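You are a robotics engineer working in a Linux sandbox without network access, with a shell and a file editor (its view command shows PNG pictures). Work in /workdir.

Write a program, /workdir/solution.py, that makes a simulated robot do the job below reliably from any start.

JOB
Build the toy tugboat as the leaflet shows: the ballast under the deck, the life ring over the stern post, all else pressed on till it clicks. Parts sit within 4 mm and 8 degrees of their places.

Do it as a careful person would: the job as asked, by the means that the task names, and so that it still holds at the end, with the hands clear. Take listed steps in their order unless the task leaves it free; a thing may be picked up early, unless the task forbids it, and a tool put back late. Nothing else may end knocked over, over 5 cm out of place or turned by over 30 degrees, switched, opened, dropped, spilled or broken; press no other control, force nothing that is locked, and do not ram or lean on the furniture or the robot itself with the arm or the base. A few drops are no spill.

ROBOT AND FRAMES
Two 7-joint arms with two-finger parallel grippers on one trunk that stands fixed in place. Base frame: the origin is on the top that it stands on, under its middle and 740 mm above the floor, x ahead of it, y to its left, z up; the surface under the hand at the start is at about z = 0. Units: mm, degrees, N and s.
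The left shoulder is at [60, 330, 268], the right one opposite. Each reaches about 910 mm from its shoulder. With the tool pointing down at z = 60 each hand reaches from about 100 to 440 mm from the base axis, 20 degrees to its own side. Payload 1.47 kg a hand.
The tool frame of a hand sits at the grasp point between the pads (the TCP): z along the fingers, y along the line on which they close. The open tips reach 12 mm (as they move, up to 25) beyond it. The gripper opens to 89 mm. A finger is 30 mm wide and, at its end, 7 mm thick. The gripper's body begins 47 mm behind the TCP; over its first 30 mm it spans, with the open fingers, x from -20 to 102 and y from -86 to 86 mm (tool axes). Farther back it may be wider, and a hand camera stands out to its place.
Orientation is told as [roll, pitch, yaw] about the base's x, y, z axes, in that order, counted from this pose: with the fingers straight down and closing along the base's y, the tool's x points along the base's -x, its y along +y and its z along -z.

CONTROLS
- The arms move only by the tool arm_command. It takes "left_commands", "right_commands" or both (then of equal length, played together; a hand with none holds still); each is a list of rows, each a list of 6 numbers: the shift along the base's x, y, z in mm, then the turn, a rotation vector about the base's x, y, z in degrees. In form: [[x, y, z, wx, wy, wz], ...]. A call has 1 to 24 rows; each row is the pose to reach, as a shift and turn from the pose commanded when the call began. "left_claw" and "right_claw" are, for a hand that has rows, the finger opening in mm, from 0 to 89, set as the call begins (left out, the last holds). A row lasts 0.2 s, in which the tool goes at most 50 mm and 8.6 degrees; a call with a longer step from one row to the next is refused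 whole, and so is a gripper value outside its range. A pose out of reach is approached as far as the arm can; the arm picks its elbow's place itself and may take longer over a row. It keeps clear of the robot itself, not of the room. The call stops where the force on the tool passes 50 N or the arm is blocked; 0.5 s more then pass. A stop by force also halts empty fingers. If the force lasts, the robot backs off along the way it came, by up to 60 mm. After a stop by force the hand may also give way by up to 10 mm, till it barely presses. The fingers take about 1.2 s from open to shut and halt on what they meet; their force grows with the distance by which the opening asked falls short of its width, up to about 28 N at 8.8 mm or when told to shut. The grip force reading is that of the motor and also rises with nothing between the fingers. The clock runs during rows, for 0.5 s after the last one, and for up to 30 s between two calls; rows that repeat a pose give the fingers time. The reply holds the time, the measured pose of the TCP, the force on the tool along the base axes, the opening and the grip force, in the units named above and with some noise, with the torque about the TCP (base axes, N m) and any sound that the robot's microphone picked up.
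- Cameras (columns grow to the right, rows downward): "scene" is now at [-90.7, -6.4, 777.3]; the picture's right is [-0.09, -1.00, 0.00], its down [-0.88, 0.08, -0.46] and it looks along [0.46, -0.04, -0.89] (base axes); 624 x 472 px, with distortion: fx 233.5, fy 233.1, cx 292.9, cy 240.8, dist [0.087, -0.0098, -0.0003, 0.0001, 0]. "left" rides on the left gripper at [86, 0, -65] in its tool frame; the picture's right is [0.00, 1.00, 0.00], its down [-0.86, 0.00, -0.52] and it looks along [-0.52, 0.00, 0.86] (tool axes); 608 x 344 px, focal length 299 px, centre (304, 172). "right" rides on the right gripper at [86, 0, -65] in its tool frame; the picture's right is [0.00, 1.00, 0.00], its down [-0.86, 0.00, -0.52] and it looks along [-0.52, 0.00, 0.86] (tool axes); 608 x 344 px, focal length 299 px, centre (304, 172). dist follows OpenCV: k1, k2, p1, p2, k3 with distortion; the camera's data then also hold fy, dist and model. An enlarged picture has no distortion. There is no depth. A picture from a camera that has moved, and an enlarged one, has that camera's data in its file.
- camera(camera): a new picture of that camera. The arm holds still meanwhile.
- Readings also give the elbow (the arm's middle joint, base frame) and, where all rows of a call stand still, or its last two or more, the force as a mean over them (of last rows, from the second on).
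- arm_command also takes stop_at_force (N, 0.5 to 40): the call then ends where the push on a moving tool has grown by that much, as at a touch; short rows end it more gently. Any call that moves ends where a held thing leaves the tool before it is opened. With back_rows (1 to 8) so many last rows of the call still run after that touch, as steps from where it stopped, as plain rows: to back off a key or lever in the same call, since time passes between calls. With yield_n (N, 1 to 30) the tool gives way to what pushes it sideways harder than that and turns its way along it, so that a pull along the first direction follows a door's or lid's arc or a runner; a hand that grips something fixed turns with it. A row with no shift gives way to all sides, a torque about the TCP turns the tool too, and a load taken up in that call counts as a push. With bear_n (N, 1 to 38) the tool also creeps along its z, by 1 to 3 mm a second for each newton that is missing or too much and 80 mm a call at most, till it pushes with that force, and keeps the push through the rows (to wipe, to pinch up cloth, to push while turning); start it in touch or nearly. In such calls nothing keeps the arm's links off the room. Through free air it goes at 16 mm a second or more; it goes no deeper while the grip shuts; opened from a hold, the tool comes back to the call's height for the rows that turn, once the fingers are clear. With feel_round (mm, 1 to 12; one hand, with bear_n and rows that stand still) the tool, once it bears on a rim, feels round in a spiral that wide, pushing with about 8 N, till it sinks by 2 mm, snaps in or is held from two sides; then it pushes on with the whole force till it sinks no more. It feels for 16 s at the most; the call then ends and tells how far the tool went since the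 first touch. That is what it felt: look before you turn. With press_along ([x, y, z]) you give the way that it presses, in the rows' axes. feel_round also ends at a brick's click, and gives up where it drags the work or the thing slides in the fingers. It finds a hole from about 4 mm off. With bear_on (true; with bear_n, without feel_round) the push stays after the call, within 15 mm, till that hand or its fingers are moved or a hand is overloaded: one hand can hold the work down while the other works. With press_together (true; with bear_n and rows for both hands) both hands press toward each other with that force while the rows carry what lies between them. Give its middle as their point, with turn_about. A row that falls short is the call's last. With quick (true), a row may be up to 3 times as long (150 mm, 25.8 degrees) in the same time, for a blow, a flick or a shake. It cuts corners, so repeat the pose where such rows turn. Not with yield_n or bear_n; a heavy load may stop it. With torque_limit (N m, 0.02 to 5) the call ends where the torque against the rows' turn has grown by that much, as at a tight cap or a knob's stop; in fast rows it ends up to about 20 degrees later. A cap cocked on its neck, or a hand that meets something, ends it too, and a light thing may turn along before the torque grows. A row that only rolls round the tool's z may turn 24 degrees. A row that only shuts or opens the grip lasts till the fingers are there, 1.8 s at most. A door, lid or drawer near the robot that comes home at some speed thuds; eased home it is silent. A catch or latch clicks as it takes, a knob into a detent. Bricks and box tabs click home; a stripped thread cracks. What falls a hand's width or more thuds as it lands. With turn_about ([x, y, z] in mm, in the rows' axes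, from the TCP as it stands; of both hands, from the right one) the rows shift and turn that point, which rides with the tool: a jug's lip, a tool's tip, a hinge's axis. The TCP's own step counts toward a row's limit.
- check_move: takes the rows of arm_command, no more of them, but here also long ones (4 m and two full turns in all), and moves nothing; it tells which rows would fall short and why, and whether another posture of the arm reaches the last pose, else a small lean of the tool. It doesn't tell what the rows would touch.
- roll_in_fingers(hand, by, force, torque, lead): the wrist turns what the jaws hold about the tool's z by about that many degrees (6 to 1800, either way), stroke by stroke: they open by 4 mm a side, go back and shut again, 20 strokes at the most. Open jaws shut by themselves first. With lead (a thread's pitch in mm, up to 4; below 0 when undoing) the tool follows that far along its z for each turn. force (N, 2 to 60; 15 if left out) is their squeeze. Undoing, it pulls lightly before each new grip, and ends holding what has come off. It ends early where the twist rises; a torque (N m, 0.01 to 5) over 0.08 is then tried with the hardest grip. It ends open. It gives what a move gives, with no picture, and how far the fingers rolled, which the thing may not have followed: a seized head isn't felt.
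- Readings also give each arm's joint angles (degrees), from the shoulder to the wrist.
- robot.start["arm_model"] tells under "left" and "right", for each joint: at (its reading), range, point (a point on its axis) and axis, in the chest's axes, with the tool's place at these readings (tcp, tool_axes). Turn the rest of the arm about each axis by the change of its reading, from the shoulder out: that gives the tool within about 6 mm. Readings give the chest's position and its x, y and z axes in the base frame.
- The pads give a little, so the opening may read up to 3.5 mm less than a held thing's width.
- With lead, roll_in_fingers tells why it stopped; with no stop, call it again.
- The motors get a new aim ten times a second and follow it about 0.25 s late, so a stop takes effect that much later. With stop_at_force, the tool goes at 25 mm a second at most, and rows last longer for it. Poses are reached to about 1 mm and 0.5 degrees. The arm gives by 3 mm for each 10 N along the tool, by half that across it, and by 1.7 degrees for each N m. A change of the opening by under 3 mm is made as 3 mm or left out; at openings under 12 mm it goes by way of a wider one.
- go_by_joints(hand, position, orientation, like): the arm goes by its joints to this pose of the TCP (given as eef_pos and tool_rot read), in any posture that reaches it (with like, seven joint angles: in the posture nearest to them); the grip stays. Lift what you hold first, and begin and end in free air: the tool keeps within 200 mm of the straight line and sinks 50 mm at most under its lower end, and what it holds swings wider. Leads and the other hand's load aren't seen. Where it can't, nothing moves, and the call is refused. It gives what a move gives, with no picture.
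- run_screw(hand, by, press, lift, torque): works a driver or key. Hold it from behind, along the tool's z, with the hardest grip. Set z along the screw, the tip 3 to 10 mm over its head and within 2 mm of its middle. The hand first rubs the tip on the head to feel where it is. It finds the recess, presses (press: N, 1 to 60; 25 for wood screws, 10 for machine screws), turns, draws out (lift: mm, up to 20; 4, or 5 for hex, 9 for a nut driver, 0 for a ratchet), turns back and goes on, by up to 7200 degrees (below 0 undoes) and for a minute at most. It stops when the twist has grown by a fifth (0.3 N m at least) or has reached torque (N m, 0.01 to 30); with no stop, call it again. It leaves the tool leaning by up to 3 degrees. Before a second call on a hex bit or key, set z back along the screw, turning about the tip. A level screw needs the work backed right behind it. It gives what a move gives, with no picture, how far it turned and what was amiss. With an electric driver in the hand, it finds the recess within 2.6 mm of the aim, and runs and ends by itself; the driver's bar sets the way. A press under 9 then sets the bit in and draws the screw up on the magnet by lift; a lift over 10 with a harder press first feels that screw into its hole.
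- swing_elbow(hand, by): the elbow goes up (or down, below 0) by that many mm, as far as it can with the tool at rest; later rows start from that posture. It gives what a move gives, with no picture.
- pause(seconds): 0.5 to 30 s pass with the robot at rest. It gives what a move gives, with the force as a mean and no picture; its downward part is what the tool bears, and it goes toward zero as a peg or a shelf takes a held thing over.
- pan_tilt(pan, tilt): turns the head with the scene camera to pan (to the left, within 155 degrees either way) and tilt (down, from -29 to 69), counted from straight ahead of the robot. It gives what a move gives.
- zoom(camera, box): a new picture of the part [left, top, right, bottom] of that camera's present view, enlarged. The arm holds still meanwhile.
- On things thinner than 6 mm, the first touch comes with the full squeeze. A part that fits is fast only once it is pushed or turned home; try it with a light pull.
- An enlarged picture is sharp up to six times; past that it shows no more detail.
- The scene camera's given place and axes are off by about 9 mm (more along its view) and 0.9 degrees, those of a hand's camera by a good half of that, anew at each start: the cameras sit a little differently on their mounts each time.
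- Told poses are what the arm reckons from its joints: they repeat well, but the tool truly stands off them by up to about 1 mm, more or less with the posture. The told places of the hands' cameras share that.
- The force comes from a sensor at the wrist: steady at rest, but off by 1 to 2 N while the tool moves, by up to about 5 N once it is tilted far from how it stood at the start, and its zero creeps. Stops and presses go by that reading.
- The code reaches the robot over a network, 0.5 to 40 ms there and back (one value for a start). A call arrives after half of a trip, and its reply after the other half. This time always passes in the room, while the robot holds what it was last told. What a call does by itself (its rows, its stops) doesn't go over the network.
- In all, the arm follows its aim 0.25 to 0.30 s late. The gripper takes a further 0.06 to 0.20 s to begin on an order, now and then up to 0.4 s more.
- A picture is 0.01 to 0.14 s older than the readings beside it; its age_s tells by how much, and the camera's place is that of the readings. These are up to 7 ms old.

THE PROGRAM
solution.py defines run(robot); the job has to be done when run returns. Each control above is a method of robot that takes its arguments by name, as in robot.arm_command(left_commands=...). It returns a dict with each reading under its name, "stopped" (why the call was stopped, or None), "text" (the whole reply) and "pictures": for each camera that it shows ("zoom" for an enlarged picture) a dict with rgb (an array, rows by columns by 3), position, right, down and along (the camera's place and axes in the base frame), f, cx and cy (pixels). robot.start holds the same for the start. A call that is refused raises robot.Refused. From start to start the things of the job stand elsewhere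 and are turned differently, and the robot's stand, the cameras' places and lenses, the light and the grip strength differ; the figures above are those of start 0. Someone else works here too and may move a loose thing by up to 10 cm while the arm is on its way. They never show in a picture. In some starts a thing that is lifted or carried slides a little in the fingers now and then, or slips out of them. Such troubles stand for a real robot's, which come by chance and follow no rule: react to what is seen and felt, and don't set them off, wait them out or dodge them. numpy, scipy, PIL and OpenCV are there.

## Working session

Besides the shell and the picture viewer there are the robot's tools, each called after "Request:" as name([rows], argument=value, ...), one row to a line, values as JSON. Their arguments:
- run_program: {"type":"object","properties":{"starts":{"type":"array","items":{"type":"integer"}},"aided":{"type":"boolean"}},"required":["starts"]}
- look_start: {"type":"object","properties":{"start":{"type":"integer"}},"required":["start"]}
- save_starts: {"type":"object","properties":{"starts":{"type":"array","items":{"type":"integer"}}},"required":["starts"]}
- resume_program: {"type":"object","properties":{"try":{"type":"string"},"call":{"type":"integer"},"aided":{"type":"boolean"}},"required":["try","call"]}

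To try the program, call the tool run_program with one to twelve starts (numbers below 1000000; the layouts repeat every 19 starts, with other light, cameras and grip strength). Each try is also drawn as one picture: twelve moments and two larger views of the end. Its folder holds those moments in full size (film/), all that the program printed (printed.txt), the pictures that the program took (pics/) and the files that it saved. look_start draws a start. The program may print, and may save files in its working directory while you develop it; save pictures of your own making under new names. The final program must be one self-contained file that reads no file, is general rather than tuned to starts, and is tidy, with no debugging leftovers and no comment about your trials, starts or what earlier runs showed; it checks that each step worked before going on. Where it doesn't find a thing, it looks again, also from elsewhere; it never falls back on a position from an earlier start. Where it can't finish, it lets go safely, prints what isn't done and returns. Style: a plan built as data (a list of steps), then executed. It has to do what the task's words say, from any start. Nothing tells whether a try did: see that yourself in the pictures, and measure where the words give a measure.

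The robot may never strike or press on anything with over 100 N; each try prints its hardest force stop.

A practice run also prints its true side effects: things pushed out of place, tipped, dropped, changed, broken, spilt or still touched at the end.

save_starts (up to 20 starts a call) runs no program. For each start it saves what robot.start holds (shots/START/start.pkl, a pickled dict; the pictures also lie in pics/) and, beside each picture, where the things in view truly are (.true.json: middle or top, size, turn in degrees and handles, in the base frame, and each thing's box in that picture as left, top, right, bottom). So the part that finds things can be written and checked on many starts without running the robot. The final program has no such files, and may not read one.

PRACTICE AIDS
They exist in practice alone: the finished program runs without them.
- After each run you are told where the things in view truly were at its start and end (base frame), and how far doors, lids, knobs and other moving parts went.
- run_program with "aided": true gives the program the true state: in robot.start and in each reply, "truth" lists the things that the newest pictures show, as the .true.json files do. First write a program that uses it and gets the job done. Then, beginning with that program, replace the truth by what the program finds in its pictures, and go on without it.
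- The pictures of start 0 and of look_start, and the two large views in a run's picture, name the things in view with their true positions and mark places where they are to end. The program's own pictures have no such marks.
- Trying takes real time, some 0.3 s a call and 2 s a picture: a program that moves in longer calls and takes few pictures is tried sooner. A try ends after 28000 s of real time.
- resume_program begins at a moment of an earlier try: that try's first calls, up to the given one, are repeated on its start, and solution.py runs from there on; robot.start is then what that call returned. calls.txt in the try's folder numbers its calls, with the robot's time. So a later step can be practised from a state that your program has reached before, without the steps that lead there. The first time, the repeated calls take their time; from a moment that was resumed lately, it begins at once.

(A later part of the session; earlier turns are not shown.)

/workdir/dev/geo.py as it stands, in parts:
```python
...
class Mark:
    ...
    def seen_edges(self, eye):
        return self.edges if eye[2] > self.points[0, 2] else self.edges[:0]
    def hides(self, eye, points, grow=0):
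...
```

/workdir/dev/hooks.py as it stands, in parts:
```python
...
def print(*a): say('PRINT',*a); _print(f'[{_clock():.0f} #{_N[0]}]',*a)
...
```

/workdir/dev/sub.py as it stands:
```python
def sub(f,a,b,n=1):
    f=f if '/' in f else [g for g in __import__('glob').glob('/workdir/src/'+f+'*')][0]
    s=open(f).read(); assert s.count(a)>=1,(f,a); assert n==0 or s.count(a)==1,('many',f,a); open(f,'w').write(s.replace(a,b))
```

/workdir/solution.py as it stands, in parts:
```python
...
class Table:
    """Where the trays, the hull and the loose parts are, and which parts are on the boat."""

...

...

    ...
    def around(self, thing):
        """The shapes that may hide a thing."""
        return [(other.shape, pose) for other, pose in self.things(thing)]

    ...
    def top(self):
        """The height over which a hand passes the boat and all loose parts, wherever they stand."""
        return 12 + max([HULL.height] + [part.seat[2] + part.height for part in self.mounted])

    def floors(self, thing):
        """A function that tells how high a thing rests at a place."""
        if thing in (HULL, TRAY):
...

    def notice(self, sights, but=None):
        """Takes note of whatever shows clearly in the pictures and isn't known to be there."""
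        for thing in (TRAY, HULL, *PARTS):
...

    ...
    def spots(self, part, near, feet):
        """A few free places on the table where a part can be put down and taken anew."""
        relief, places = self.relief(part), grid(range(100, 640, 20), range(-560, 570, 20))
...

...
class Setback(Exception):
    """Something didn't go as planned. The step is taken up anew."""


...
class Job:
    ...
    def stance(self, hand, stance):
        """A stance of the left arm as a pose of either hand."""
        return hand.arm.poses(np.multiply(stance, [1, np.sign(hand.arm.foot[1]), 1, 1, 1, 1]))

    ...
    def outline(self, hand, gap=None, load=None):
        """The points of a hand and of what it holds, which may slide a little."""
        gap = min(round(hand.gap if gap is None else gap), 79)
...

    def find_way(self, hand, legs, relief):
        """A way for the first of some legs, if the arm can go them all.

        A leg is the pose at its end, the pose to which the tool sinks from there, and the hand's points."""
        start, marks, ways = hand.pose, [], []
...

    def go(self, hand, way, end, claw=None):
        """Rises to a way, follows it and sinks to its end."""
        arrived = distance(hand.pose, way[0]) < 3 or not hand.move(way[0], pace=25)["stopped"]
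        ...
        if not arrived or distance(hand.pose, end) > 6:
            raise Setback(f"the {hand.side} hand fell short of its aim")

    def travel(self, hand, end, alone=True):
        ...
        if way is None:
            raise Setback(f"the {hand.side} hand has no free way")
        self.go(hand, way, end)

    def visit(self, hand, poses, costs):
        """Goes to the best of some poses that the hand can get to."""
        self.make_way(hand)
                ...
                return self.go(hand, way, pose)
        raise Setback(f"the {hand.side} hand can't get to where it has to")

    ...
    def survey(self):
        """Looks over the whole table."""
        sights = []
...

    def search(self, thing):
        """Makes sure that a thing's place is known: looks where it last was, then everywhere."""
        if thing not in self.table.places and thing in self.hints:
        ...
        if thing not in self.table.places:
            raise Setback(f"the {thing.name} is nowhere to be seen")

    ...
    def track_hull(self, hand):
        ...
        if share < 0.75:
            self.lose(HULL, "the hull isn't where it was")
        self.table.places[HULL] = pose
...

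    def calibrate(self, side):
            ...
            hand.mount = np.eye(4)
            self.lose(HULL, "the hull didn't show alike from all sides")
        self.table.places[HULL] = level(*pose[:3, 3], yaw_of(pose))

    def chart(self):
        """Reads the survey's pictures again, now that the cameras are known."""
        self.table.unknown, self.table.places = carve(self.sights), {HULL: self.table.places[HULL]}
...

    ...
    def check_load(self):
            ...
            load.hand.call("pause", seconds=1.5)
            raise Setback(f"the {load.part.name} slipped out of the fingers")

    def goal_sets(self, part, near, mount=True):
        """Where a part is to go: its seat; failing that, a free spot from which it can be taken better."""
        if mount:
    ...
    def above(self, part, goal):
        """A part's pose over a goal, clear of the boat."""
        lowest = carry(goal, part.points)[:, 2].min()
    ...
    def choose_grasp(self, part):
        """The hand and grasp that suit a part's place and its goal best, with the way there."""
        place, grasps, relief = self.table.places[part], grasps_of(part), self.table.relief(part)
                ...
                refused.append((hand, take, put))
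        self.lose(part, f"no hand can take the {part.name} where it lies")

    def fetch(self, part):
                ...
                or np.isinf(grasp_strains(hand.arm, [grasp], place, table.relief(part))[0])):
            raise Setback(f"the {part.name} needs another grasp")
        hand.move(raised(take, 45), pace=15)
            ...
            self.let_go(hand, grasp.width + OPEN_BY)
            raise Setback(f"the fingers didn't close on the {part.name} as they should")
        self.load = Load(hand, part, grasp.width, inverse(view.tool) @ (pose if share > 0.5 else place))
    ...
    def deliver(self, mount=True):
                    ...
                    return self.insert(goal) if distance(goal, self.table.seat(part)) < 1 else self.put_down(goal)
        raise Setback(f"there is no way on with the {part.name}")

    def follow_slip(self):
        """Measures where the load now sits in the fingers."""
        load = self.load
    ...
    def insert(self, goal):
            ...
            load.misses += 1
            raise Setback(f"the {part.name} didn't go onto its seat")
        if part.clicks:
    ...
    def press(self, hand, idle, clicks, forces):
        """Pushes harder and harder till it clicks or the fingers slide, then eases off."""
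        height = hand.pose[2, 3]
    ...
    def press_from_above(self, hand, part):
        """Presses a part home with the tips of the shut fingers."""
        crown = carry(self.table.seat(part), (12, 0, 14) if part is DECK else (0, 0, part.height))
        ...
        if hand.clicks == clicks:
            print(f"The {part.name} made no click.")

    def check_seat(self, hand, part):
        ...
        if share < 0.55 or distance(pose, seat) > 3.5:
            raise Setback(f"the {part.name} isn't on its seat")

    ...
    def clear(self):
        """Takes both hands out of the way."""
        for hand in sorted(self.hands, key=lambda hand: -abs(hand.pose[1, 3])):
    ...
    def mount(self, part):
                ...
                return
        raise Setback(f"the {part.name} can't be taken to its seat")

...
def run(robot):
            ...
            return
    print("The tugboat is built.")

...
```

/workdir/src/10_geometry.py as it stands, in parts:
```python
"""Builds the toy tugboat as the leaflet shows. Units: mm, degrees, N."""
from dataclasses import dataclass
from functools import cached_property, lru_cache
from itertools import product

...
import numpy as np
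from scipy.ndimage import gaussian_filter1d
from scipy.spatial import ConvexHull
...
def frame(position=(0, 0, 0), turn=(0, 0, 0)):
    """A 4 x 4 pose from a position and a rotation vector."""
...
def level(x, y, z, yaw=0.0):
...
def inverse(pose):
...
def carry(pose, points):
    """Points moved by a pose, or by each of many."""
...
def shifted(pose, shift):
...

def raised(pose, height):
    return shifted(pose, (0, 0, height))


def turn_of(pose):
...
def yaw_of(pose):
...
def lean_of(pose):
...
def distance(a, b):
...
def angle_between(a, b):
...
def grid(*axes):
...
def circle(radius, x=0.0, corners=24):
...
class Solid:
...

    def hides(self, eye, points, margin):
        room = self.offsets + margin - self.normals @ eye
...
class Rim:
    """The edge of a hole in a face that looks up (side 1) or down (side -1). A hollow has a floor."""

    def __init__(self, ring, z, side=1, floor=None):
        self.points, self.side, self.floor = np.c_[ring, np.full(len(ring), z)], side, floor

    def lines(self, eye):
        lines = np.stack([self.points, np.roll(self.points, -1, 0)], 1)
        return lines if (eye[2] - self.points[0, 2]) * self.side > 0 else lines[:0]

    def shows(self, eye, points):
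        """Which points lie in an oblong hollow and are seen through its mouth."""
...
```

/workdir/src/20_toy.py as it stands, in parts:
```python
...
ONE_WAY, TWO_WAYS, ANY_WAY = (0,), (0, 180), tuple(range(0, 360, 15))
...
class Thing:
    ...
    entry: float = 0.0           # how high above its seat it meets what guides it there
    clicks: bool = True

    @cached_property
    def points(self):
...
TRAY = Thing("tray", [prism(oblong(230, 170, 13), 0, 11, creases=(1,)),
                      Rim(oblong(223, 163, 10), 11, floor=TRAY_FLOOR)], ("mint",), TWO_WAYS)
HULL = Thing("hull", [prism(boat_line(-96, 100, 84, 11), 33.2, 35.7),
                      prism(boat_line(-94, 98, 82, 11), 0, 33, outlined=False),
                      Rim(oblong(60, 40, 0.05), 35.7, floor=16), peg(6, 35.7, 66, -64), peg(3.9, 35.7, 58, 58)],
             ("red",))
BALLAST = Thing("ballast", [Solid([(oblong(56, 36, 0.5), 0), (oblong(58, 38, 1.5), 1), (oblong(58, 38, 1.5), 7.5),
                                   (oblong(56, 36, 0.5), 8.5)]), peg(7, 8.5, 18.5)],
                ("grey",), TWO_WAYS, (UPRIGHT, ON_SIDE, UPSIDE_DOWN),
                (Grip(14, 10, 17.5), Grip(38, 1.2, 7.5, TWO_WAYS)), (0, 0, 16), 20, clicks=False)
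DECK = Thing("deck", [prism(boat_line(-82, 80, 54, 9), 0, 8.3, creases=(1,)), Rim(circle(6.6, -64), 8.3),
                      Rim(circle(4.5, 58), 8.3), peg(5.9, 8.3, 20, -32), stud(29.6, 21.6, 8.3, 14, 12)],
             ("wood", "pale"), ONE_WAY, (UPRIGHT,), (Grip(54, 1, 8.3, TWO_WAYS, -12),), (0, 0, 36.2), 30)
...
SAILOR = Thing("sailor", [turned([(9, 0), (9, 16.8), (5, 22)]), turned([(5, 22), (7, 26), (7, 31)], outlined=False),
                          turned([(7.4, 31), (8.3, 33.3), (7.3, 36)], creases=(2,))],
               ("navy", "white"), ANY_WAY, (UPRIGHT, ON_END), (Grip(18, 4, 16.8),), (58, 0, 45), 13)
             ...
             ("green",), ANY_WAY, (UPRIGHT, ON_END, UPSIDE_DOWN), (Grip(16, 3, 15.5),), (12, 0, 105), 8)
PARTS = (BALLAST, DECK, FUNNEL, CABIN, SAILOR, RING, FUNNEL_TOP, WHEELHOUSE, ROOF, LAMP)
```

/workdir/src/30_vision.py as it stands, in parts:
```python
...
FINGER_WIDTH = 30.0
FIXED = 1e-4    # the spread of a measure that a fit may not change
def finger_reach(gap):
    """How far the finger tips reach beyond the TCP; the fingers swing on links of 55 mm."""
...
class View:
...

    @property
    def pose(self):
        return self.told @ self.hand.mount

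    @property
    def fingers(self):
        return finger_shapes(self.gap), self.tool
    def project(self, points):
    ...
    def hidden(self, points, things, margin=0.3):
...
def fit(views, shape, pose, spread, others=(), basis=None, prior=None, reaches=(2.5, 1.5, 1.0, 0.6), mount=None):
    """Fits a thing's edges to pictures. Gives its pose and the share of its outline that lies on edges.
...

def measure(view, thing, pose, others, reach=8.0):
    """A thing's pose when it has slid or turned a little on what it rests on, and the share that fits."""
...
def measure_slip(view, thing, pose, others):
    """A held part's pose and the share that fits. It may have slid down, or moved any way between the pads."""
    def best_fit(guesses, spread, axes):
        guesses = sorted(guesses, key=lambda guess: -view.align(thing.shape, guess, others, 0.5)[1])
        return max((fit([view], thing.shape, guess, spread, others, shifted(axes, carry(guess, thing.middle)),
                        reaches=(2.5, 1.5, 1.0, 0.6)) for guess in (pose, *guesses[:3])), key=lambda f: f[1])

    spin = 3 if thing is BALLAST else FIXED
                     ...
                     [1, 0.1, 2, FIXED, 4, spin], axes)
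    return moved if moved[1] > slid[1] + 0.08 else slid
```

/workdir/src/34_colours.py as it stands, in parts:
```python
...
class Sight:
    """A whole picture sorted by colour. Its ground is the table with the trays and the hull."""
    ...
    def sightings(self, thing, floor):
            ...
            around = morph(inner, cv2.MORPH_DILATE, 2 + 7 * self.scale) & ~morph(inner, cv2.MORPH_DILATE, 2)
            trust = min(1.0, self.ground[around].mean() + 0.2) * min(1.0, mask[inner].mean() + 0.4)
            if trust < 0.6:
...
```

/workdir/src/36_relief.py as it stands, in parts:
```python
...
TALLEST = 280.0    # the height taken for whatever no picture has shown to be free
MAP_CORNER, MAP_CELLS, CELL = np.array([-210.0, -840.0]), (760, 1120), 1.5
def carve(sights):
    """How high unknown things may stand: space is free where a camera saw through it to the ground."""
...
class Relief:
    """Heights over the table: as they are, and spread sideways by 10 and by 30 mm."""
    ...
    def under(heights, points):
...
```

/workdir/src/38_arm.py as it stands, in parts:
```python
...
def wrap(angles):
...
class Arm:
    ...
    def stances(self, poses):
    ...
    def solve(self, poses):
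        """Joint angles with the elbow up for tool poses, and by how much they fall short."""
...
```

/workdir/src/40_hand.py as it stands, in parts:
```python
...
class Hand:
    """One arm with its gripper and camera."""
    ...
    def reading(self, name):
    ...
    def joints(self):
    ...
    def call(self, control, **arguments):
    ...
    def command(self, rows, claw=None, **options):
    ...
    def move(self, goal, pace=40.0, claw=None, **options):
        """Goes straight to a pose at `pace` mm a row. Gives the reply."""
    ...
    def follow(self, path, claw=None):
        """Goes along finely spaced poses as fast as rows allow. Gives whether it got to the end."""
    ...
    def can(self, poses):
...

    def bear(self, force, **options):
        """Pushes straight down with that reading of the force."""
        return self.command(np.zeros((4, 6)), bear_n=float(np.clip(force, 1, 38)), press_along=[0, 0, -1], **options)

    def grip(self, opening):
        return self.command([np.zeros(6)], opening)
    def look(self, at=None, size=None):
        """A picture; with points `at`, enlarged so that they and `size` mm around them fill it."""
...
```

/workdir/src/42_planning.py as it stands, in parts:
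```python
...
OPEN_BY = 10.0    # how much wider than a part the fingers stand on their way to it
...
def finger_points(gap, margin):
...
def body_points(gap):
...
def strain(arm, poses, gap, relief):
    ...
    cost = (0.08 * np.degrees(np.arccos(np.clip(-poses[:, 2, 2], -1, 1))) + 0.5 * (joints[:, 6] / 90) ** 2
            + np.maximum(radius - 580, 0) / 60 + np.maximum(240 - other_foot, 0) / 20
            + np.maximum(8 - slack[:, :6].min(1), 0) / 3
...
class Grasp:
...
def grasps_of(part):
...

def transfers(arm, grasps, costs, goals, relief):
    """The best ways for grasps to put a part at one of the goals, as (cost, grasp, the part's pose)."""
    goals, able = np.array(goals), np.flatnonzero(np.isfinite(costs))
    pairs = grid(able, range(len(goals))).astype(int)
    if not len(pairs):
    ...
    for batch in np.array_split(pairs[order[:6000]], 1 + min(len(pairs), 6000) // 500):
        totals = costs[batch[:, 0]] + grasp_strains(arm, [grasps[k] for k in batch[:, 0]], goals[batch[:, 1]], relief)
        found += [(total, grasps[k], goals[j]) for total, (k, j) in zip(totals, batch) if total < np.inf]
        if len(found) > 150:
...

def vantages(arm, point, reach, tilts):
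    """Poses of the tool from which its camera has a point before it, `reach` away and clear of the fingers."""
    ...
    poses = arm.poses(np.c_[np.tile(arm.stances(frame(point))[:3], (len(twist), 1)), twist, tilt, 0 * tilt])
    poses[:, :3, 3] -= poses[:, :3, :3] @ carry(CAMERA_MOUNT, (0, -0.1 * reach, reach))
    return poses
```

View /tmp/m.png

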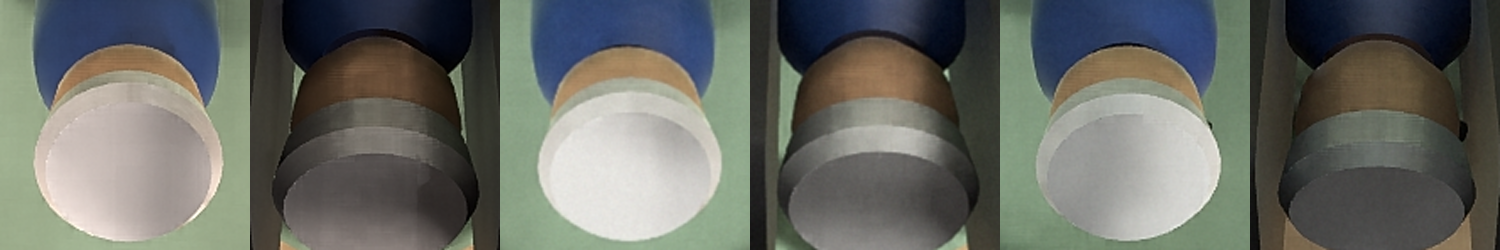

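```bash
cd /workdir && cp -r src old/src_v4 && cat > /tmp/ed.py <<'E'
exec(open('dev/sub.py').read())
sub('10','''from dataclasses import dataclass
''','''from contextlib import suppress
from copy import copy
from dataclasses import dataclass, replace
''')
sub('10','''    def hides(self, eye, points, margin):''','''    def moved(self, shift):
        body = copy(self)
        body.points, body.offsets = self.points + shift, self.offsets + self.normals @ shift
        return body

    def hides(self, eye, points, margin):''')
sub('10','''    def shows(self, eye, points):''','''    def moved(self, shift):
        return Rim(self.points[:, :2] + shift[:2], self.points[0, 2] + shift[2])

    def shows(self, eye, points):''')
sub('10','''    """The edge of a hole in a face that looks up (side 1) or down (side -1). A hollow has a floor."""

    def __init__(self, ring, z, side=1, floor=None):
        self.points, self.side, self.floor = np.c_[ring, np.full(len(ring), z)], side, floor
''','''    """The edge of a hole in a face that looks up. A hollow has a floor."""

    def __init__(self, ring, z, floor=None):
        self.points, self.floor = np.c_[ring, np.full(len(ring), z)], floor
''')
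sub('10','if (eye[2] - self.points[0, 2]) * self.side > 0 else','if eye[2] > self.points[0, 2] else')
sub('20','''    clicks: bool = True
''','''    clicks: bool = True
    motley: float = 0.4          # the share of it that may show other colours than its tones
''')
sub('20','''             ("red",))
BALLAST''','''             ("red",), motley=0.7)
BALLAST''')
sub('20','''PARTS = (BALLAST''','''EYES_AT, EYES_APART = (7.2, 29.0), 40    # the sailor's eyes: their radius and height, and the degrees between them
PARTS = (BALLAST''')
sub('34','mask[inner].mean() + 0.4)','mask[inner].mean() + thing.motley)')
sub('30','''    return moved if moved[1] > slid[1] + 0.08 else slid
''','''    return moved if moved[1] > slid[1] + 0.08 else slid


def gaze(view, pose, others):
    """The yaw at which the sailor's two dark eyes look, or None if the picture doesn't show both."""
    radius, height = EYES_AT
    eye = view.pose[:3, 3] - pose[:3, 3]
    yaws = np.degrees(np.arctan2(eye[1], eye[0])) + np.arange(-70, 71)
    band = grid(np.radians(yaws), height + np.arange(-1.5, 1.1, 0.25))
    points = pose[:3, 3] + np.c_[radius * np.cos(band[:, 0]), radius * np.sin(band[:, 0]), band[:, 1]]
    light = cv2.remap(view.lab[..., 0], view.project(points).astype(np.float32)[None], None, cv2.INTER_LINEAR)
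    light = gaussian_filter1d(light.reshape(len(yaws), -1), 2, axis=0)
    dark = (1 - light / (median_filter(light, (41, 1), mode="reflect") + 1)).max(1)
    dark[view.hidden(points, [view.fingers, *others]).reshape(len(yaws), -1).any(1)] = 0
    both = np.minimum(dark[:-EYES_APART], dark[EYES_APART:])
    return yaws[both.argmax()] + EYES_APART / 2 if both.max() > 0.3 else None
''')
sub('10','import gaussian_filter1d','import gaussian_filter1d, median_filter')
sub('40','''    def grip(self, opening):''','''    def touch(self, goal, pace=0.75):
        """Creeps toward a pose. Gives whether the tool met something on the way."""
        return bool(self.move(goal, pace, stop_at_force=3)["stopped"])

    def stir(self, radius):
        """Circles three times while pushing down lightly."""
        steps = np.arange(1, 25)
        rows = np.zeros((len(steps), 6))
        rows[:, :2] = circle(radius, corners=8)[steps % 8] * np.minimum(np.minimum(steps, 24 - steps) / 4, 1)[:, None]
        rows[:, 2] = -np.minimum(0.4 * steps, 1 + 0.04 * steps)
        self.command(rows, stop_at_force=10)

    def unwind(self):
        """Brings the elbow back up if the arm has rolled into an awkward posture."""
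        with suppress(self.robot.Refused):
            self.call("go_by_joints", hand=self.side, position=self.reading("eef_pos").tolist(),
                      orientation=self.reading("tool_rot").tolist(),
                      like=self.arm.solve(self.pose[None])[0][0].round(1).tolist())
            self.aim = self.pose

    def grip(self, opening):''')
sub('40','''    @property
    def force(self):''','''    @property
    def is_wound(self):
        return abs(self.joints[2]) > 75

    @property
    def force(self):''')
sub('40','''    def bear(self, force, **options):''','''    def bear(self, force):''')
sub('40','press_along=[0, 0, -1], **options)','press_along=[0, 0, -1])')
sub('42','np.maximum(240 - other_foot, 0) / 20','np.maximum(240 - other_foot, 0) ** 2 / 600')
sub('42','''def transfers(arm, grasps, costs, goals, relief):
    """The best ways for grasps to put a part at one of the goals, as (cost, grasp, the part's pose)."""
    goals, able = np.array(goals), np.flatnonzero(np.isfinite(costs))
''','''def transfers(arm, grasps, costs, place, goals, relief):
    """The best ways for grasps to take a part to one of the goals, as (cost, grasp, goal)."""
    goals, able = np.array(goals), np.flatnonzero(np.isfinite(costs))
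    turned_round = np.array([len(goals) == 2 and angle_between(place, goal) > 90 for goal in goals])
''')
sub('42','''        totals = costs[batch[:, 0]] + grasp_strains(arm, [grasps[k] for k in batch[:, 0]], goals[batch[:, 1]], relief)
''','''        totals = (costs[batch[:, 0]] + 3 * turned_round[batch[:, 1]]
                  + grasp_strains(arm, [grasps[k] for k in batch[:, 0]], goals[batch[:, 1]], relief))
''')
sub('42','def vantages(arm, point, reach, tilts):','def vantages(arm, point, reach, tilts, aside):')
sub('42','(0, -0.1 * reach, reach)','(aside, -0.1 * reach, reach)')
E
python3 /tmp/ed.py && cat > src/50_table.py <<'E'

# ---------------------------------------------------------------- what is known of the table

class Table:
    """Where the trays, the hull and the loose parts are, and which parts are on the boat."""

    def __init__(self):
        self.unknown = np.full(MAP_CELLS, TALLEST, np.float32)
        self.trays, self.places, self.mounted = [], {}, []
        self.faced = set()    # the round parts of which it is known where their front is

    def seat(self, part):
        return self.places[HULL] @ frame(part.seat)

    def seats(self, part):
        return [self.seat(part) @ level(0, 0, 0, yaw) for yaw in (ONE_WAY if part in self.faced else part.same_at)]

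    def is_seated(self, part):
        place = self.places[part]
        return any(distance(place, seat) < 3.5 and angle_between(place, seat) < 8 for seat in self.seats(part))

    def add_to_boat(self, part):
        self.places.pop(part, None)
        self.mounted.append(part)

    def model(self, thing):
        """A thing as it looks now: the hull is one with all that has clicked onto it."""
        if thing is not HULL:
            return thing
        bodies = [body.moved(np.array(part.seat)) for part in self.mounted if part.clicks for body in part.shape]
        return replace(HULL, shape=HULL.shape + bodies)

    def boat(self):
        if HULL not in self.places:
            return []
        return [(HULL, self.places[HULL])] + [(part, self.seat(part)) for part in self.mounted]

    def things(self, but=None):
        loose = [(thing, pose) for thing, pose in self.places.items() if thing is not HULL]
        return [(thing, pose) for thing, pose in self.boat() + loose if thing is not but]

    def around(self, thing):
        """The shapes that may hide a thing."""
        return [(other.shape, pose) for other, pose in self.things(thing)
                if not (thing is HULL and other in self.mounted and other.clicks)]

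    def relief(self, but=None):
        return Relief(self.unknown, [(TRAY, pose) for pose in self.trays] + self.things(but))

    def top(self):
        """The height over which a hand passes the boat and all loose parts, wherever they stand."""
        return 12 + max([HULL.height] + [part.seat[2] + part.height for part in self.mounted])

    def floors(self, thing):
        """A function that tells how high a thing rests at a place."""
        if thing in (HULL, TRAY):
            return lambda place: 0.0
        relief = Relief(0 * self.unknown, [(TRAY, pose) for pose in self.trays] + self.boat())
        spots = grid(range(-8, 9, 4), range(-8, 9, 4))
        return lambda place: float(np.median(relief.under(relief.exact, place[:2] + spots)))

    def sightings(self, sights, things):
        """The clear sightings of some things as (score, pose, view, thing); the best first."""
        found = []
        for thing in things:
            floor, least = self.floors(thing), 0.65 if thing is HULL and self.mounted else 0.8
            found += [(score, pose, sight.view, thing) for sight in sights
                      for score, pose in sight.sightings(thing, floor) if score > least]
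        return sorted(found, key=lambda sighting: -sighting[0])

    def notice(self, sights, but=None):
        """Takes note of whatever shows clearly in the pictures and isn't known to be there."""
        self.notice_trays(sights)
        settled = [but]
        for things in ((HULL,), [part for part in PARTS if part not in self.mounted]):
            for _, pose, view, thing in self.sightings(sights, [thing for thing in things if thing is not but]):
                middle = carry(pose, thing.middle)
                if thing in settled or any(other is not HULL and self.is_near(other, middle, 20) for other in settled):
                    continue
                settled.append(thing)
                if not self.is_near(thing, middle, 15):
                    self.places[thing] = self.headed(view, thing, pose) if len(thing.same_at) == 1 else pose
                    self.faced.discard(thing)

    def notice_trays(self, sights):
        seen = []
        for _, pose, view, _ in self.sightings(sights, [TRAY]):
            if all(distance(pose, other) > 150 for other in seen):
                seen.append(measure(view, TRAY, pose, ())[0])
        self.trays = seen + [old for old in self.trays if all(distance(old, new) > 150 for new in seen)]

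    def is_near(self, thing, point, within):
        return thing in self.places and np.linalg.norm(carry(self.places[thing], thing.middle) - point) < within

    def headed(self, view, thing, pose):
        """The pose of hull or deck, whichever end is the bow."""
        fits = [measure(view, self.model(thing), pose @ level(0, 0, 0, yaw), ()) for yaw in TWO_WAYS]
        return best_of(fits)[0]

    def spots(self, part, near, feet):
        """A few free places on the table where a part can be put down and taken anew."""
        relief, places = self.relief(part), grid(range(100, 640, 20), range(-560, 570, 20))
        radius = np.abs(part.points[:, :2]).max() + 10
        around = places[:, None] + np.vstack([circle(radius), circle(radius / 2)])
        reach = np.linalg.norm(places[:, None] - np.array(feet)[:, :2], axis=2)
        costs = (np.linalg.norm(places - near[:2], axis=1) + np.linalg.norm(places - self.places[HULL][:2, 3], axis=1)
                 + 6 * np.maximum(260 - reach.min(1), 0) + 2 * np.maximum(reach.max(1) - 560, 0)
                 + relief.under(relief.wide, places[:, None] + circle(90)).mean(1) * 3)
        chosen = []
        for place in places[np.argsort(costs)][relief.under(relief.wide, around).max(1)[np.argsort(costs)] == 0]:
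            if len(chosen) < 4 and all(np.linalg.norm(place - other) > 70 for other in chosen):
                chosen.append(place)
        return chosen
E
cat > /tmp/ed.py <<'E'
exec(open('dev/sub.py').read())
sub('30','''def measure(view, thing, pose, others, reach=8.0):''','''def best_of(fits):
    return max(fits, key=lambda found: found[1])


def measure(view, thing, pose, others, reach=8.0):''')
sub('30','''        return max((fit([view], thing.shape, guess, spread, others, shifted(axes, carry(guess, thing.middle)),
                        reaches=(2.5, 1.5, 1.0, 0.6)) for guess in (pose, *guesses[:3])), key=lambda f: f[1])
''','''        return best_of(fit([view], thing.shape, guess, spread, others, shifted(axes, carry(guess, thing.middle)))
                       for guess in (pose, *guesses[:3]))
''')
E
python3 /tmp/ed.py
cat > src/60_job.py <<'E'

# ---------------------------------------------------------------- getting about

PARKED = (380, 80, 350, 0, 0, 0)
LOOKOUTS = [(radius, bearing, 400, 0, -25, 0) for radius, bearing in ((270, 30), (470, -5), (330, -55), (250, -15))]


class Setback(Exception):
    """Something didn't go as planned. The step is taken up anew."""


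@dataclass
class Load:
    """A part in a hand; `held` is its pose in the tool's frame and `origin` where it lay."""
    hand: Hand
    part: Thing
    width: float
    held: np.ndarray
    origin: np.ndarray
    misses: int = 0

    @property
    def points(self):
        return carry(self.held, self.part.points)

    @property
    def pose(self):
        return self.hand.pose @ self.held

    def tool_for(self, pose):
        return pose @ inverse(self.held)


class Mover:
    """Takes the hands over the table, one at a time."""

    def __init__(self, robot):
        readings = dict(robot.start)
        self.hands = [Hand(robot, readings, side) for side in ("left", "right")]
        self.table, self.load = Table(), None
        self.hints = {}    # where to look first for a thing that is lost

    def stance(self, hand, stance):
        """A stance of the left arm as a pose of either hand."""
        return hand.arm.poses(np.multiply(stance, [1, np.sign(hand.arm.foot[1]), 1, 1, 1, 1]))

    def is_parked(self, hand):
        return distance(hand.pose, self.stance(hand, PARKED)) < 30

    def park(self, hand):
        if not self.is_parked(hand):
            self.travel(hand, self.stance(hand, PARKED))
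            if hand.is_wound:
                hand.unwind()

    def clear(self):
        """Takes both hands out of the way."""
        for hand in sorted(self.hands, key=lambda hand: -abs(hand.pose[1, 3])):
            self.park(hand)

    def make_way(self, hand):
        for other in self.hands:
            if other is not hand:
                self.park(other)

    def outline(self, hand, gap=None, load=None):
        """The points of a hand and of what it holds, which may slide a little."""
        gap = min(round(hand.gap if gap is None else gap), 79)
        if load is None:
            load = self.load.points if self.load and self.load.hand is hand else np.zeros((0, 3))
        return np.vstack([finger_points(gap, 1.0)[::5], body_points(gap), load, load + [0, 0, 6]])

    def find_way(self, hand, legs, relief):
        """A way for the first of some legs, if the arm can go them all.

        A leg is the pose at its end, the pose to which the tool sinks from there, and the hand's points."""
        start, marks, ways = hand.pose, [], []
        for end, goal, points in legs:
            found = routes(hand.arm, start, end, points, relief, self.table.top())[:3]
            way = next((way for way in found if hand.can([*marks, *way[::25], goal])), None)
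            if way is None:
                return None
            start, marks, ways = goal, [*marks, *way[::25], goal], [*ways, way]
        return ways[0]

    def go(self, hand, way, end, claw=None):
        """Rises to a way, follows it and sinks to its end."""
        arrived = distance(hand.pose, way[0]) < 3 or not hand.move(way[0], pace=25)["stopped"]
        arrived = arrived and hand.follow(way, claw)
        arrived = arrived and (distance(hand.pose, end) < 3 or not hand.move(end, pace=25)["stopped"])
        self.check_load()
        if not arrived or distance(hand.pose, end) > 6:
            raise Setback(f"the {hand.side} hand fell short of its aim")

    def step(self, hand, end, pace):
        """A short, straight move."""
        stopped = hand.move(end, pace)["stopped"]
        self.check_load()
        if stopped or distance(hand.pose, end) > 4:
            raise Setback(f"the {hand.side} hand fell short of its aim")

    def travel(self, hand, end):
        way = self.find_way(hand, [(end, end, self.outline(hand))], self.table.relief())
        if way is None:
            raise Setback(f"the {hand.side} hand has no free way")
        self.go(hand, way, end)

    def visit(self, hand, poses, costs):
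        """Goes to the best of some poses that the hand can get to."""
        self.make_way(hand)
        relief = self.table.relief()
        costs = costs + strain(hand.arm, poses, min(round(hand.gap), 79), relief)
        for pose in poses[np.argsort(costs)[:min(10, np.isfinite(costs).sum())]]:
            way = self.find_way(hand, [(pose, pose, self.outline(hand))], relief)
            if way is not None:
                return self.go(hand, way, pose)
        raise Setback(f"the {hand.side} hand can't get to where it has to")

    def look_at(self, hand, point, reach, twist=0, tilts=(-30, -15, 0), aside=0):
        poses = vantages(hand.arm, point, reach, tilts, aside)
        self.visit(hand, poses, np.abs(wrap(hand.arm.stances(poses)[:, 3] - twist)) / 12)

    def hand_for(self, point):
        if self.load:
            return self.load.hand
        return min(self.hands, key=lambda hand: abs(np.linalg.norm((point - hand.arm.foot)[:2]) - 380)
                   + 100 * self.is_parked(hand))

    def check_load(self):
        load = self.load
        if load and load.hand.gap < load.width - 4:
            self.load, self.hints[load.part] = None, load.pose
            load.hand.call("pause", seconds=2)
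            raise Setback(f"the {load.part.name} slipped out of the fingers")


# ---------------------------------------------------------------- finding things

class Finder(Mover):
    """Keeps what is known of the table true."""

    sights = ()

    def survey(self):
        """Looks over the whole table."""
        sights = []
        for hand in [self.load.hand] if self.load else sorted(self.hands, key=self.is_parked):
            self.make_way(hand)
            self.open_up(hand)
            for stance in LOOKOUTS:
                self.travel(hand, self.stance(hand, stance))
                sights.append(Sight(hand.look()))
        if not self.load:
            self.sights, self.table.unknown = sights, carve(sights)
        self.table.notice(sights, self.load and self.load.part)

    def open_up(self, hand):
        """Takes empty fingers out of the camera's view."""
        if not self.load and hand.gap < 80:
            hand.grip(89)

    def search(self, thing):
        """Makes sure that a thing's place is known: looks where it last was, then everywhere."""
        hint = self.hints.pop(thing, None)
        for twist in () if hint is None else (0, 90, -90):
            if thing not in self.table.places:
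                hand = self.hand_for(hint[:3, 3])
                self.look_at(hand, hint[:3, 3] * [1, 1, 0], 350, twist, tilts=(-30, -15))
                self.open_up(hand)
                self.table.notice([Sight(hand.look())], self.load and self.load.part)
        if thing not in self.table.places:
            self.survey()
        if thing not in self.table.places:
            raise Setback(f"the {thing.name} is nowhere to be seen")

    def lose(self, thing, why):
        self.hints[thing] = self.table.places.pop(thing)
        raise Setback(why)

    def hidden_by(self, thing):
        """The shapes that may hide a thing."""
        return self.table.around(thing) + ([(self.load.part.shape, self.load.pose)] if self.load else [])

    def locate(self, hand, part):
        """Measures a loose part closely from where the hand is, however it lies."""
        table, known = self.table, self.table.places[part]
        sight, guesses = Sight(hand.look()), []
        for _, pose in sight.sightings(part, table.floors(part)):
            if len(guesses) < 5 and all(angle_between(pose, other) > 35 for other in guesses):
                guesses.append(pose)
        view = hand.look(carry(guesses[0] if guesses else known, part.points), 12)
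        pose, share = best_of(measure(view, part, guess, table.around(part)) for guess in (known, *guesses))
        if share < 0.6:
            self.lose(part, f"the {part.name} isn't where it was")
        if distance(pose, known) > 12:
            table.faced.discard(part)
        yaws = range(360) if part.same_at is ANY_WAY else part.same_at
        table.places[part] = min((pose @ level(0, 0, 0, yaw) for yaw in yaws), key=lambda p: angle_between(p, known))
        table.notice([sight], part)

    def track_boat(self, hand, view=None):
        """Measures the boat anew: in a close picture if that will do, else in one of all of it. Gives that."""
        table = self.table
        boat, known, others = table.model(HULL), table.places[HULL], self.hidden_by(HULL)
        pose, share = measure(view, boat, known, others, 3.0) if view else (known, 0.0)
        if share < 0.75:
            view = hand.look(carry(known, boat.points), 10)
            pose, share = measure(view, boat, known, others)
        if share < 0.8:
            pose, share = best_of([(pose, share), *(measure(view, boat, known @ level(0, 0, 0, yaw), others, 20.0)
                                                    for yaw in range(-15, 16, 5))])
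        if share < 0.65:
            self.lose(HULL, "the hull isn't where it was")
        table.places[HULL] = pose
        return view

    def calibrate(self, side):
        """Finds how a hand's camera sits on its mount, from the hull as seen in four ways."""
        hand = next(hand for hand in self.hands if hand.side == side)
        self.search(HULL)
        hull, views = self.table.places[HULL], []
        for twist, aside in ((-100, 0), (0, -90), (0, 90), (100, 0)):
            self.look_at(hand, carry(hull, HULL.middle), 220, twist, (0,), aside)
            views.append(hand.look(carry(hull, HULL.points), 25))
        hand.mount = np.eye(4)
        pose, share = fit(views, HULL.shape, level(*hull[:2, 3], 0, yaw_of(hull)), [8, 8, FIXED, FIXED, FIXED, 5],
                          reaches=(16, 12, 8, 5, 3, 2, 1.2, 0.8, 0.6), mount=[4, 4, 4, 0.6, 0.6, 0.6])
        if share < 0.8:
            hand.mount = np.eye(4)
            self.lose(HULL, "the hull didn't show alike from all sides")
        self.table.places[HULL] = pose

    def chart(self):
        """Reads the survey's pictures again, now that the cameras are known."""
        hull = self.table.places[HULL]
        self.table.unknown, self.table.places = carve(self.sights), {HULL: hull}
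        self.table.notice(self.sights, HULL)

    def face(self, part):
        """Goes round the sailor till its eyes show, and notes where it looks."""
        table = self.table
        hand = self.hand_for(table.places[part][:3, 3])
        bearing = hand.arm.stances(table.places[part])[1]
        twists = sorted(range(-144, 145, 72), key=lambda t: abs(wrap(bearing + t - yaw_of(table.places[HULL]))))
        for twist in twists:
            self.look_at(hand, carry(table.places[part], part.middle), 150, twist, (0, 15))
            self.locate(hand, part)
            place = table.places[part]
            yaw = gaze(hand.look(carry(place, part.points), 2), place, table.around(part))
            if yaw is not None and lean_of(place) < 1:
                table.places[part] = level(*place[:3, 3], yaw)
                return table.faced.add(part)
        print(f"The {part.name}'s face isn't to be seen.")


# ---------------------------------------------------------------- taking and putting

class Builder(Finder):
    """Puts the parts on the boat."""

    def __init__(self, robot):
        super().__init__(robot)
        self.botched = []    # the grasps that came to nothing, as (hand, the tool's pose)

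    def goal_sets(self, part, place, mount=True):
        """Where a part is to go: its seat; failing that, a free spot from which it can be taken better."""
        if mount:
            yield self.table.seats(part)
        spots = self.table.spots(part, place[:3, 3], [hand.arm.foot for hand in self.hands])
        upright = [level(0, 0, 0, yaw) for yaw in range(0, 360, 30)]
        for poses in (upright, [pose for pose in part.lyings if 45 < lean_of(pose) < 135][::2]):
            if spots and poses:
                yield [shifted(pose, (*spot, 0)) for spot in spots for pose in poses]

    def above(self, part, goal):
        """A part's pose over a goal, clear of the boat."""
        lowest = carry(goal, part.points)[:, 2].min()
        return raised(goal, max(self.table.top() + 6 - lowest, part.entry + 22))

    def choose_grasp(self, part):
        """The hand and grasp that suit a part's place and its goal best, with the way there."""
        place, grasps, relief = self.table.places[part], grasps_of(part), self.table.relief(part)
        takes = place @ np.array([grasp.tool for grasp in grasps])
        costs = {hand: grasp_strains(hand.arm, grasps, place, relief) + [grasp.cost for grasp in grasps]
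                 + 0.7 * self.is_parked(hand) for hand in self.hands}
        for hand, botched in self.botched:
            costs[hand] += [2 * (distance(take, botched) < 15 and angle_between(take, botched) < 20) for take in takes]
        for goals in self.goal_sets(part, place):
            options = [(*option, hand) for hand in self.hands
                       for option in transfers(hand.arm, grasps, costs[hand], place, goals, relief)]
            refused = []
            for cost, grasp, goal, hand in sorted(options, key=lambda option: option[0]):
                take, put = place @ grasp.tool, goal @ grasp.tool
                if cost > 16 or len(refused) > 15:
                    break
                if any(hand is other and angle_between(take, a) < 16 and distance(put, b) < 50
                       and angle_between(put, b) < 31 for other, a, b in refused):
                    continue
                self.make_way(hand)
                carried = self.outline(hand, grasp.width, carry(inverse(grasp.tool), part.points))
                way = self.find_way(hand, [(raised(take, 60), take, self.outline(hand, grasp.width)),
                                           (self.above(part, goal) @ grasp.tool, put, carried)], relief)
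                if way is not None:
                    return hand, grasp, way
                refused.append((hand, take, put))
        self.lose(part, f"no hand can take the {part.name} where it lies")

    def fetch(self, part):
        table = self.table
        for hand in self.hands:
            if hand.is_wound:
                self.park(hand)
        hand, grasp, way = self.choose_grasp(part)
        planned = table.places[part] @ grasp.tool
        self.go(hand, way, raised(planned, 60), grasp.width + OPEN_BY)
        self.locate(hand, part)
        place = table.places[part]
        take = place @ grasp.tool
        if (distance(take, planned) > 15 or angle_between(take, planned) > 20
                or np.isinf(grasp_strains(hand.arm, [grasp], place, table.relief(part))[0])):
            raise Setback(f"the {part.name} needs another grasp")
        self.botched.append((hand, take))
        self.step(hand, raised(take, 45), pace=15)
        hand.touch(take, pace=2)
        pose, share = measure(hand.look(carry(place, part.points), 8), part, place, table.around(part), 3.0)
        if distance(hand.pose, take) > 2 or share < 0.55 or distance(pose, place) > 3:
            self.withdraw(hand)
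            raise Setback(f"the fingers didn't get round the {part.name}")
        hand.grip(0)
        view = hand.look(carry(place, part.points), 8)
        pose, share = measure(view, part, pose, table.around(part), 2.0)
        if abs(hand.gap - grasp.width) > 1.6 or share < 0.5:
            self.let_go(hand, grasp.width + OPEN_BY)
            raise Setback(f"the fingers didn't close on the {part.name} as they should")
        self.load = Load(hand, part, grasp.width, inverse(view.tool) @ pose, table.places.pop(part))
        self.step(hand, raised(take, 60), pace=20)

    def withdraw(self, hand):
        hand.move(raised(hand.pose, max(50, self.table.top() + 25 - hand.pose[2, 3])), pace=20)

    def let_go(self, hand, opening):
        hand.grip(opening)
        self.load = None
        self.withdraw(hand)

    def deliver(self, mount=True):
        """Takes the load to its seat; failing that, to a free spot or back to where it lay."""
        load, table = self.load, self.table
        hand, part, relief = load.hand, load.part, table.relief()
        grasp = Grasp(inverse(load.held), load.width, 0)
        for goals in chain(self.goal_sets(part, load.pose, mount and load.misses < 3), [[load.origin]]):
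            options = transfers(hand.arm, [grasp], np.zeros(1), load.origin, goals, relief)
            for _, _, goal in sorted(options, key=lambda option: option[0])[:8]:
                end = load.tool_for(self.above(part, goal))
                way = self.find_way(hand, [(end, load.tool_for(goal), self.outline(hand, load.width))], relief)
                if way is not None:
                    self.go(hand, way, end)
                    seated = HULL in table.places and distance(goal, table.seat(part)) < 1
                    return self.insert(inverse(table.places[HULL]) @ goal) if seated else self.put_down(goal)
        raise Setback(f"there is no way on with the {part.name}")

    def follow_slip(self, view):
        """Measures where the load now sits in the fingers."""
        load = self.load
        pose, share = measure_slip(view, load.part, view.tool @ load.held, self.table.around(load.part))
        if share > 0.6:
            load.held = inverse(view.tool) @ pose

    def put_down(self, goal):
        load = self.load
        hand = load.hand
        self.follow_slip(hand.look(carry(load.pose, load.part.points), 12))
        self.step(hand, load.tool_for(raised(goal, 12)), pace=15)
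        hand.touch(load.tool_for(raised(goal, -10)), pace=1)
        self.check_load()
        self.table.places[load.part] = goal
        self.let_go(hand, load.width + OPEN_BY)

    def offset(self, on_hull):
        """Measures the load and what it is to sit on in one picture. Gives how far it is from its seat."""
        load, table = self.load, self.table
        hand, part = load.hand, load.part
        self.check_load()
        view = hand.look(np.vstack([carry(pose, part.points) for pose in (load.pose, table.seat(part))]), 22)
        self.follow_slip(view)
        if part is not DECK:
            self.track_boat(hand, view)
        return (load.pose - table.places[HULL] @ on_hull)[:3, 3]

    def insert(self, on_hull):
        """Lowers the load onto its seat, presses it home and lets go."""
        load, table = self.load, self.table
        hand, part = load.hand, load.part

        def over_seat(height):
            return load.tool_for(raised(table.places[HULL] @ on_hull, height))

        height, before = load.pose[2, 3] - part.seat[2], table.places[HULL]
        if part is DECK:
            self.step_aside(hand)
        self.follow_slip(hand.look(carry(load.pose, part.points), 12))
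        self.track_boat(hand)
        if distance(table.places[HULL], before) > 25 or angle_between(table.places[HULL], before) > 10:
            raise Setback("the hull has been moved")
        self.step(hand, over_seat(height), pace=25)
        self.step(hand, over_seat(part.entry + 10), pace=15)
        if np.linalg.norm(self.offset(on_hull)[:2]) > 6:
            raise Setback("the hull has been moved")
        self.step(hand, over_seat(part.entry + 3), pace=5)
        clicks, idle = hand.clicks, hand.force[2]
        if not self.work_in(on_hull):
            load.misses += 1
            hand.move(raised(hand.pose, part.entry + 10), pace=8)
            self.check_load()
            raise Setback(f"the {part.name} didn't go onto its seat")
        if part.clicks and hand.clicks == clicks:
            self.press(hand, idle, (18, 24, 29))
        self.let_go(hand, load.width + 7)
        table.places[part] = table.places[HULL] @ on_hull
        if hand.clicks > clicks:
            table.add_to_boat(part)

    def step_aside(self, hand):
        """Takes the load out of the way between the camera and the hull."""
        sides = np.array([hand.pose @ frame((0, side, 0)) for side in (-70, 70)])
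        self.step(hand, sides[np.argmin(strain(hand.arm, sides, self.load.width, self.table.relief()))], pace=40)

    def work_in(self, on_hull):
        """Lowers the load and stirs it where it catches. Gives whether it has come to rest on its seat."""
        hand, radii, lowest = self.load.hand, [0.8, 1.5, 2.2, 3.0], self.load.part.entry + 10
        while radii:
            hand.touch(raised(hand.aim, -lowest - 6))
            *aside, height = self.offset(on_hull)
            if height < 3 or np.hypot(*aside) > 4:
                return abs(height) < 3 and np.hypot(*aside) < 4
            hand.stir(radii[0] if height < lowest - 0.7 else radii.pop(0))
            lowest = min(lowest, height)
        return False

    def press(self, hand, idle, forces):
        """Pushes harder and harder till it clicks or the fingers slide, then eases off."""
        clicks, height = hand.clicks, hand.pose[2, 3]
        for force in forces:
            if force > 38:
                hand.move(raised(hand.aim, -0.3 * (force - 38)), pace=0.5)
            else:
                hand.bear(idle + force)
            if hand.clicks > clicks or hand.pose[2, 3] < height - 6:
                break
        hand.bear(idle + 2)

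    def press_from_above(self, hand, part):
        """Presses a part home with the tips of the shut fingers."""
        table = self.table
        crown = frame(carry(table.seat(part), (12, 0, 14) if part is DECK else (0, 0, part.height)))
        twist, tilt = grid(np.arange(-150, 151, 15), (-14, -7, 0, 7, 14, 21, 28)).T
        poses = hand.arm.poses(np.c_[np.tile(hand.arm.stances(crown)[:3], (len(twist), 1)), twist, tilt, 0 * tilt])
        tips = np.c_[np.sign(tilt) * (FINGER_WIDTH / 2 - 1), 0 * tilt, 0 * tilt + finger_reach(0)]
        poses[:, :3, 3] -= (poses[:, :3, :3] @ tips[..., None])[..., 0]
        costs = strain(hand.arm, lifted(poses, 1), 0, table.relief())
        before = table.places[HULL]
        hand.grip(0)
        self.visit(hand, lifted(poses, 45), costs + np.abs(twist - hand.arm.stances(hand.pose)[3]) / 60)
        goal = raised(hand.pose, -45)
        self.check_seat(hand, part)
        goal = table.places[HULL] @ inverse(before) @ goal
        self.step(hand, raised(goal, 8), pace=15)
        clicks, idle = hand.clicks, hand.force[2]
        if hand.touch(raised(goal, -4)):
            self.press(hand, idle, (20, 29, 38, 42, 42))
        self.withdraw(hand)
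        self.check_seat(hand, part)
        if hand.clicks == clicks:
            print(f"The {part.name} made no click.")

    def check_seat(self, hand, part):
        """Makes sure that a part which has been put on the boat shows on its seat."""
        table = self.table
        on_hull = inverse(table.places[HULL]) @ table.places[part]
        view = self.track_boat(hand)
        table.places[part], share = measure(view, part, table.places[HULL] @ on_hull, table.around(part), 3.0)
        if share < 0.5 or not table.is_seated(part):
            self.lose(part, f"the {part.name} isn't on its seat")

    def secure(self, part):
        """Adds a part that is on its seat to the boat; if it has still to click, presses it home first."""
        seat = self.table.seat(part)
        hand = min(self.hands, key=lambda hand: distance(hand.pose, seat))
        if distance(hand.pose, seat) > 130:
            hand = self.hand_for(seat[:3, 3])
            self.look_at(hand, seat[:3, 3], 200)
        self.check_seat(hand, part)
        if part.clicks:
            self.press_from_above(hand, part)
        self.table.add_to_boat(part)

    def mount(self, part):
        table = self.table
        for _ in range(5):
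            self.search(HULL)
            if not self.load:
                self.search(part)
                if table.is_seated(part):
                    return self.secure(part)
                if part is SAILOR and part not in table.faced and lean_of(table.places[part]) < 1:
                    self.face(part)
                self.fetch(part)
            self.deliver()
            if part in table.mounted:
                return
        raise Setback(f"the {part.name} can't be taken to its seat")

    def inspect(self):
        """Looks at the boat from its sides till every part above the ballast has shown on its seat."""
        table, unseen = self.table, PARTS[1:]
        self.search(HULL)
        hand = self.hand_for(table.places[HULL][:3, 3])
        for twist in (0, -80, 80):
            self.look_at(hand, carry(table.places[HULL], (0, 0, 60)), 260, twist)
            self.open_up(hand)
            view = self.track_boat(hand)
            fits = {part: measure(view, part, table.seat(part), table.around(part), 2.0) for part in unseen}
            unseen = [part for part, (pose, share) in fits.items()
                      if share < 0.7 or distance(pose, table.seat(part)) > 3]
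            if not unseen:
                return
        print("Not seen on its seat:", ", ".join(part.name for part in unseen))

    def give_up(self):
        """Puts down what is in the hand and takes the hands away."""
        with suppress(*TROUBLES):
            if self.load:
                self.deliver(mount=False)
        if self.load:
            hand, width = self.load.hand, self.load.width
            hand.touch(raised(hand.pose, -hand.pose[2, 3]), pace=2)
            self.let_go(hand, width + OPEN_BY)
        with suppress(*TROUBLES):
            self.clear()


# ---------------------------------------------------------------- the plan

TROUBLES = (Setback, ArithmeticError, LookupError, ValueError, cv2.error)
TRIES = 12
PLAN = [
    (Builder.clear,),
    (Builder.survey,),
    (Builder.calibrate, "right"),
    (Builder.calibrate, "left"),
    (Builder.chart,),
    *((Builder.mount, part) for part in PARTS),
    (Builder.inspect,),
    (Builder.clear,),
]


def run(robot):
    builder = Builder(robot)
    for action, *arguments in PLAN:
        for _ in range(TRIES):
            try:
                action(builder, *arguments)
                break
            except (*TROUBLES, robot.Refused) as trouble:
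                print(f"Setback: {trouble}.")
        else:
            builder.give_up()
            left = [part.name for part in PARTS if part not in builder.table.mounted]
            print(f"Gave up at the step '{action.__name__}'. Not on the boat: {', '.join(left) or 'nothing'}.")
            return
    print("The tugboat is built.")
E
cat > /tmp/ed.py <<'E'
exec(open('dev/sub.py').read())
sub('10','from itertools import product','from itertools import chain, product')
sub('10','''def raised(pose, height):
    return shifted(pose, (0, 0, height))
''','''def raised(pose, height):
    """A pose, or each of many, moved straight up."""
    return shifted(pose, (0, 0, height))
''')
sub('60','lifted(poses','raised(poses',0)
E
python3 /tmp/ed.py; cat dev/s4.py
```

```text
exec(open('/workdir/dev/off.py').read())
for run in sys.argv[1:]:
    L=load(f'012_start{run}'); T=L[-1]['truth']; P={THING[n]:p for n,p in tposes(T).items()}; A={s:Arm(L[-1]['start'],s) for s in('left','right')}
    S=[Sight(mkview(e)) for e in L[:-1]]; U=carve(S)
    tr=[(TRAY,level(*T[k]['centre'][:2],0,T[k]['yaw'])) for k in T if 'tray' in k]; o=''; t=time.time()
    for th in PARTS:
        R=Relief(U,tr+[(a,p) for a,p in P.items() if a is not th]); G=grasps_of(th); F=[]
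        seat=P[HULL]@frame(th.seat)
        for s,arm in A.items():
            c=grasp_strains(arm,G,P[th],R)+[g.cost for g in G]
            F+=[(*f,s) for f in transfers(arm,G,c,[seat@level(0,0,0,y) for y in th.same_at],R)]
        F.sort(key=lambda f:f[0])
        if F:
            c,g,goal,s=F[0]; a,b=A[s].stances(np.array([P[th]@g.tool,goal@g.tool]))
            pts=np.vstack([finger_points(g.width,1.)[::7],body_points(g.width),carry(inverse(g.tool),th.points)])
            W=routes(A[s],P[th]@g.tool,raised(goal@g.tool,40),pts,R,100)
            o+=f' {th.name[:4]}:{s[0]}{c:.1f}/{a[3]:.0f},{b[3]:.0f},t{a[4]:.0f}/{W[0][:,2,3].max() if W else -1:.0f}'
        else: o+=f' {th.name[:4]}:NONE'
        P[th]=seat
    print(run,o,round(time.time()-t))
```

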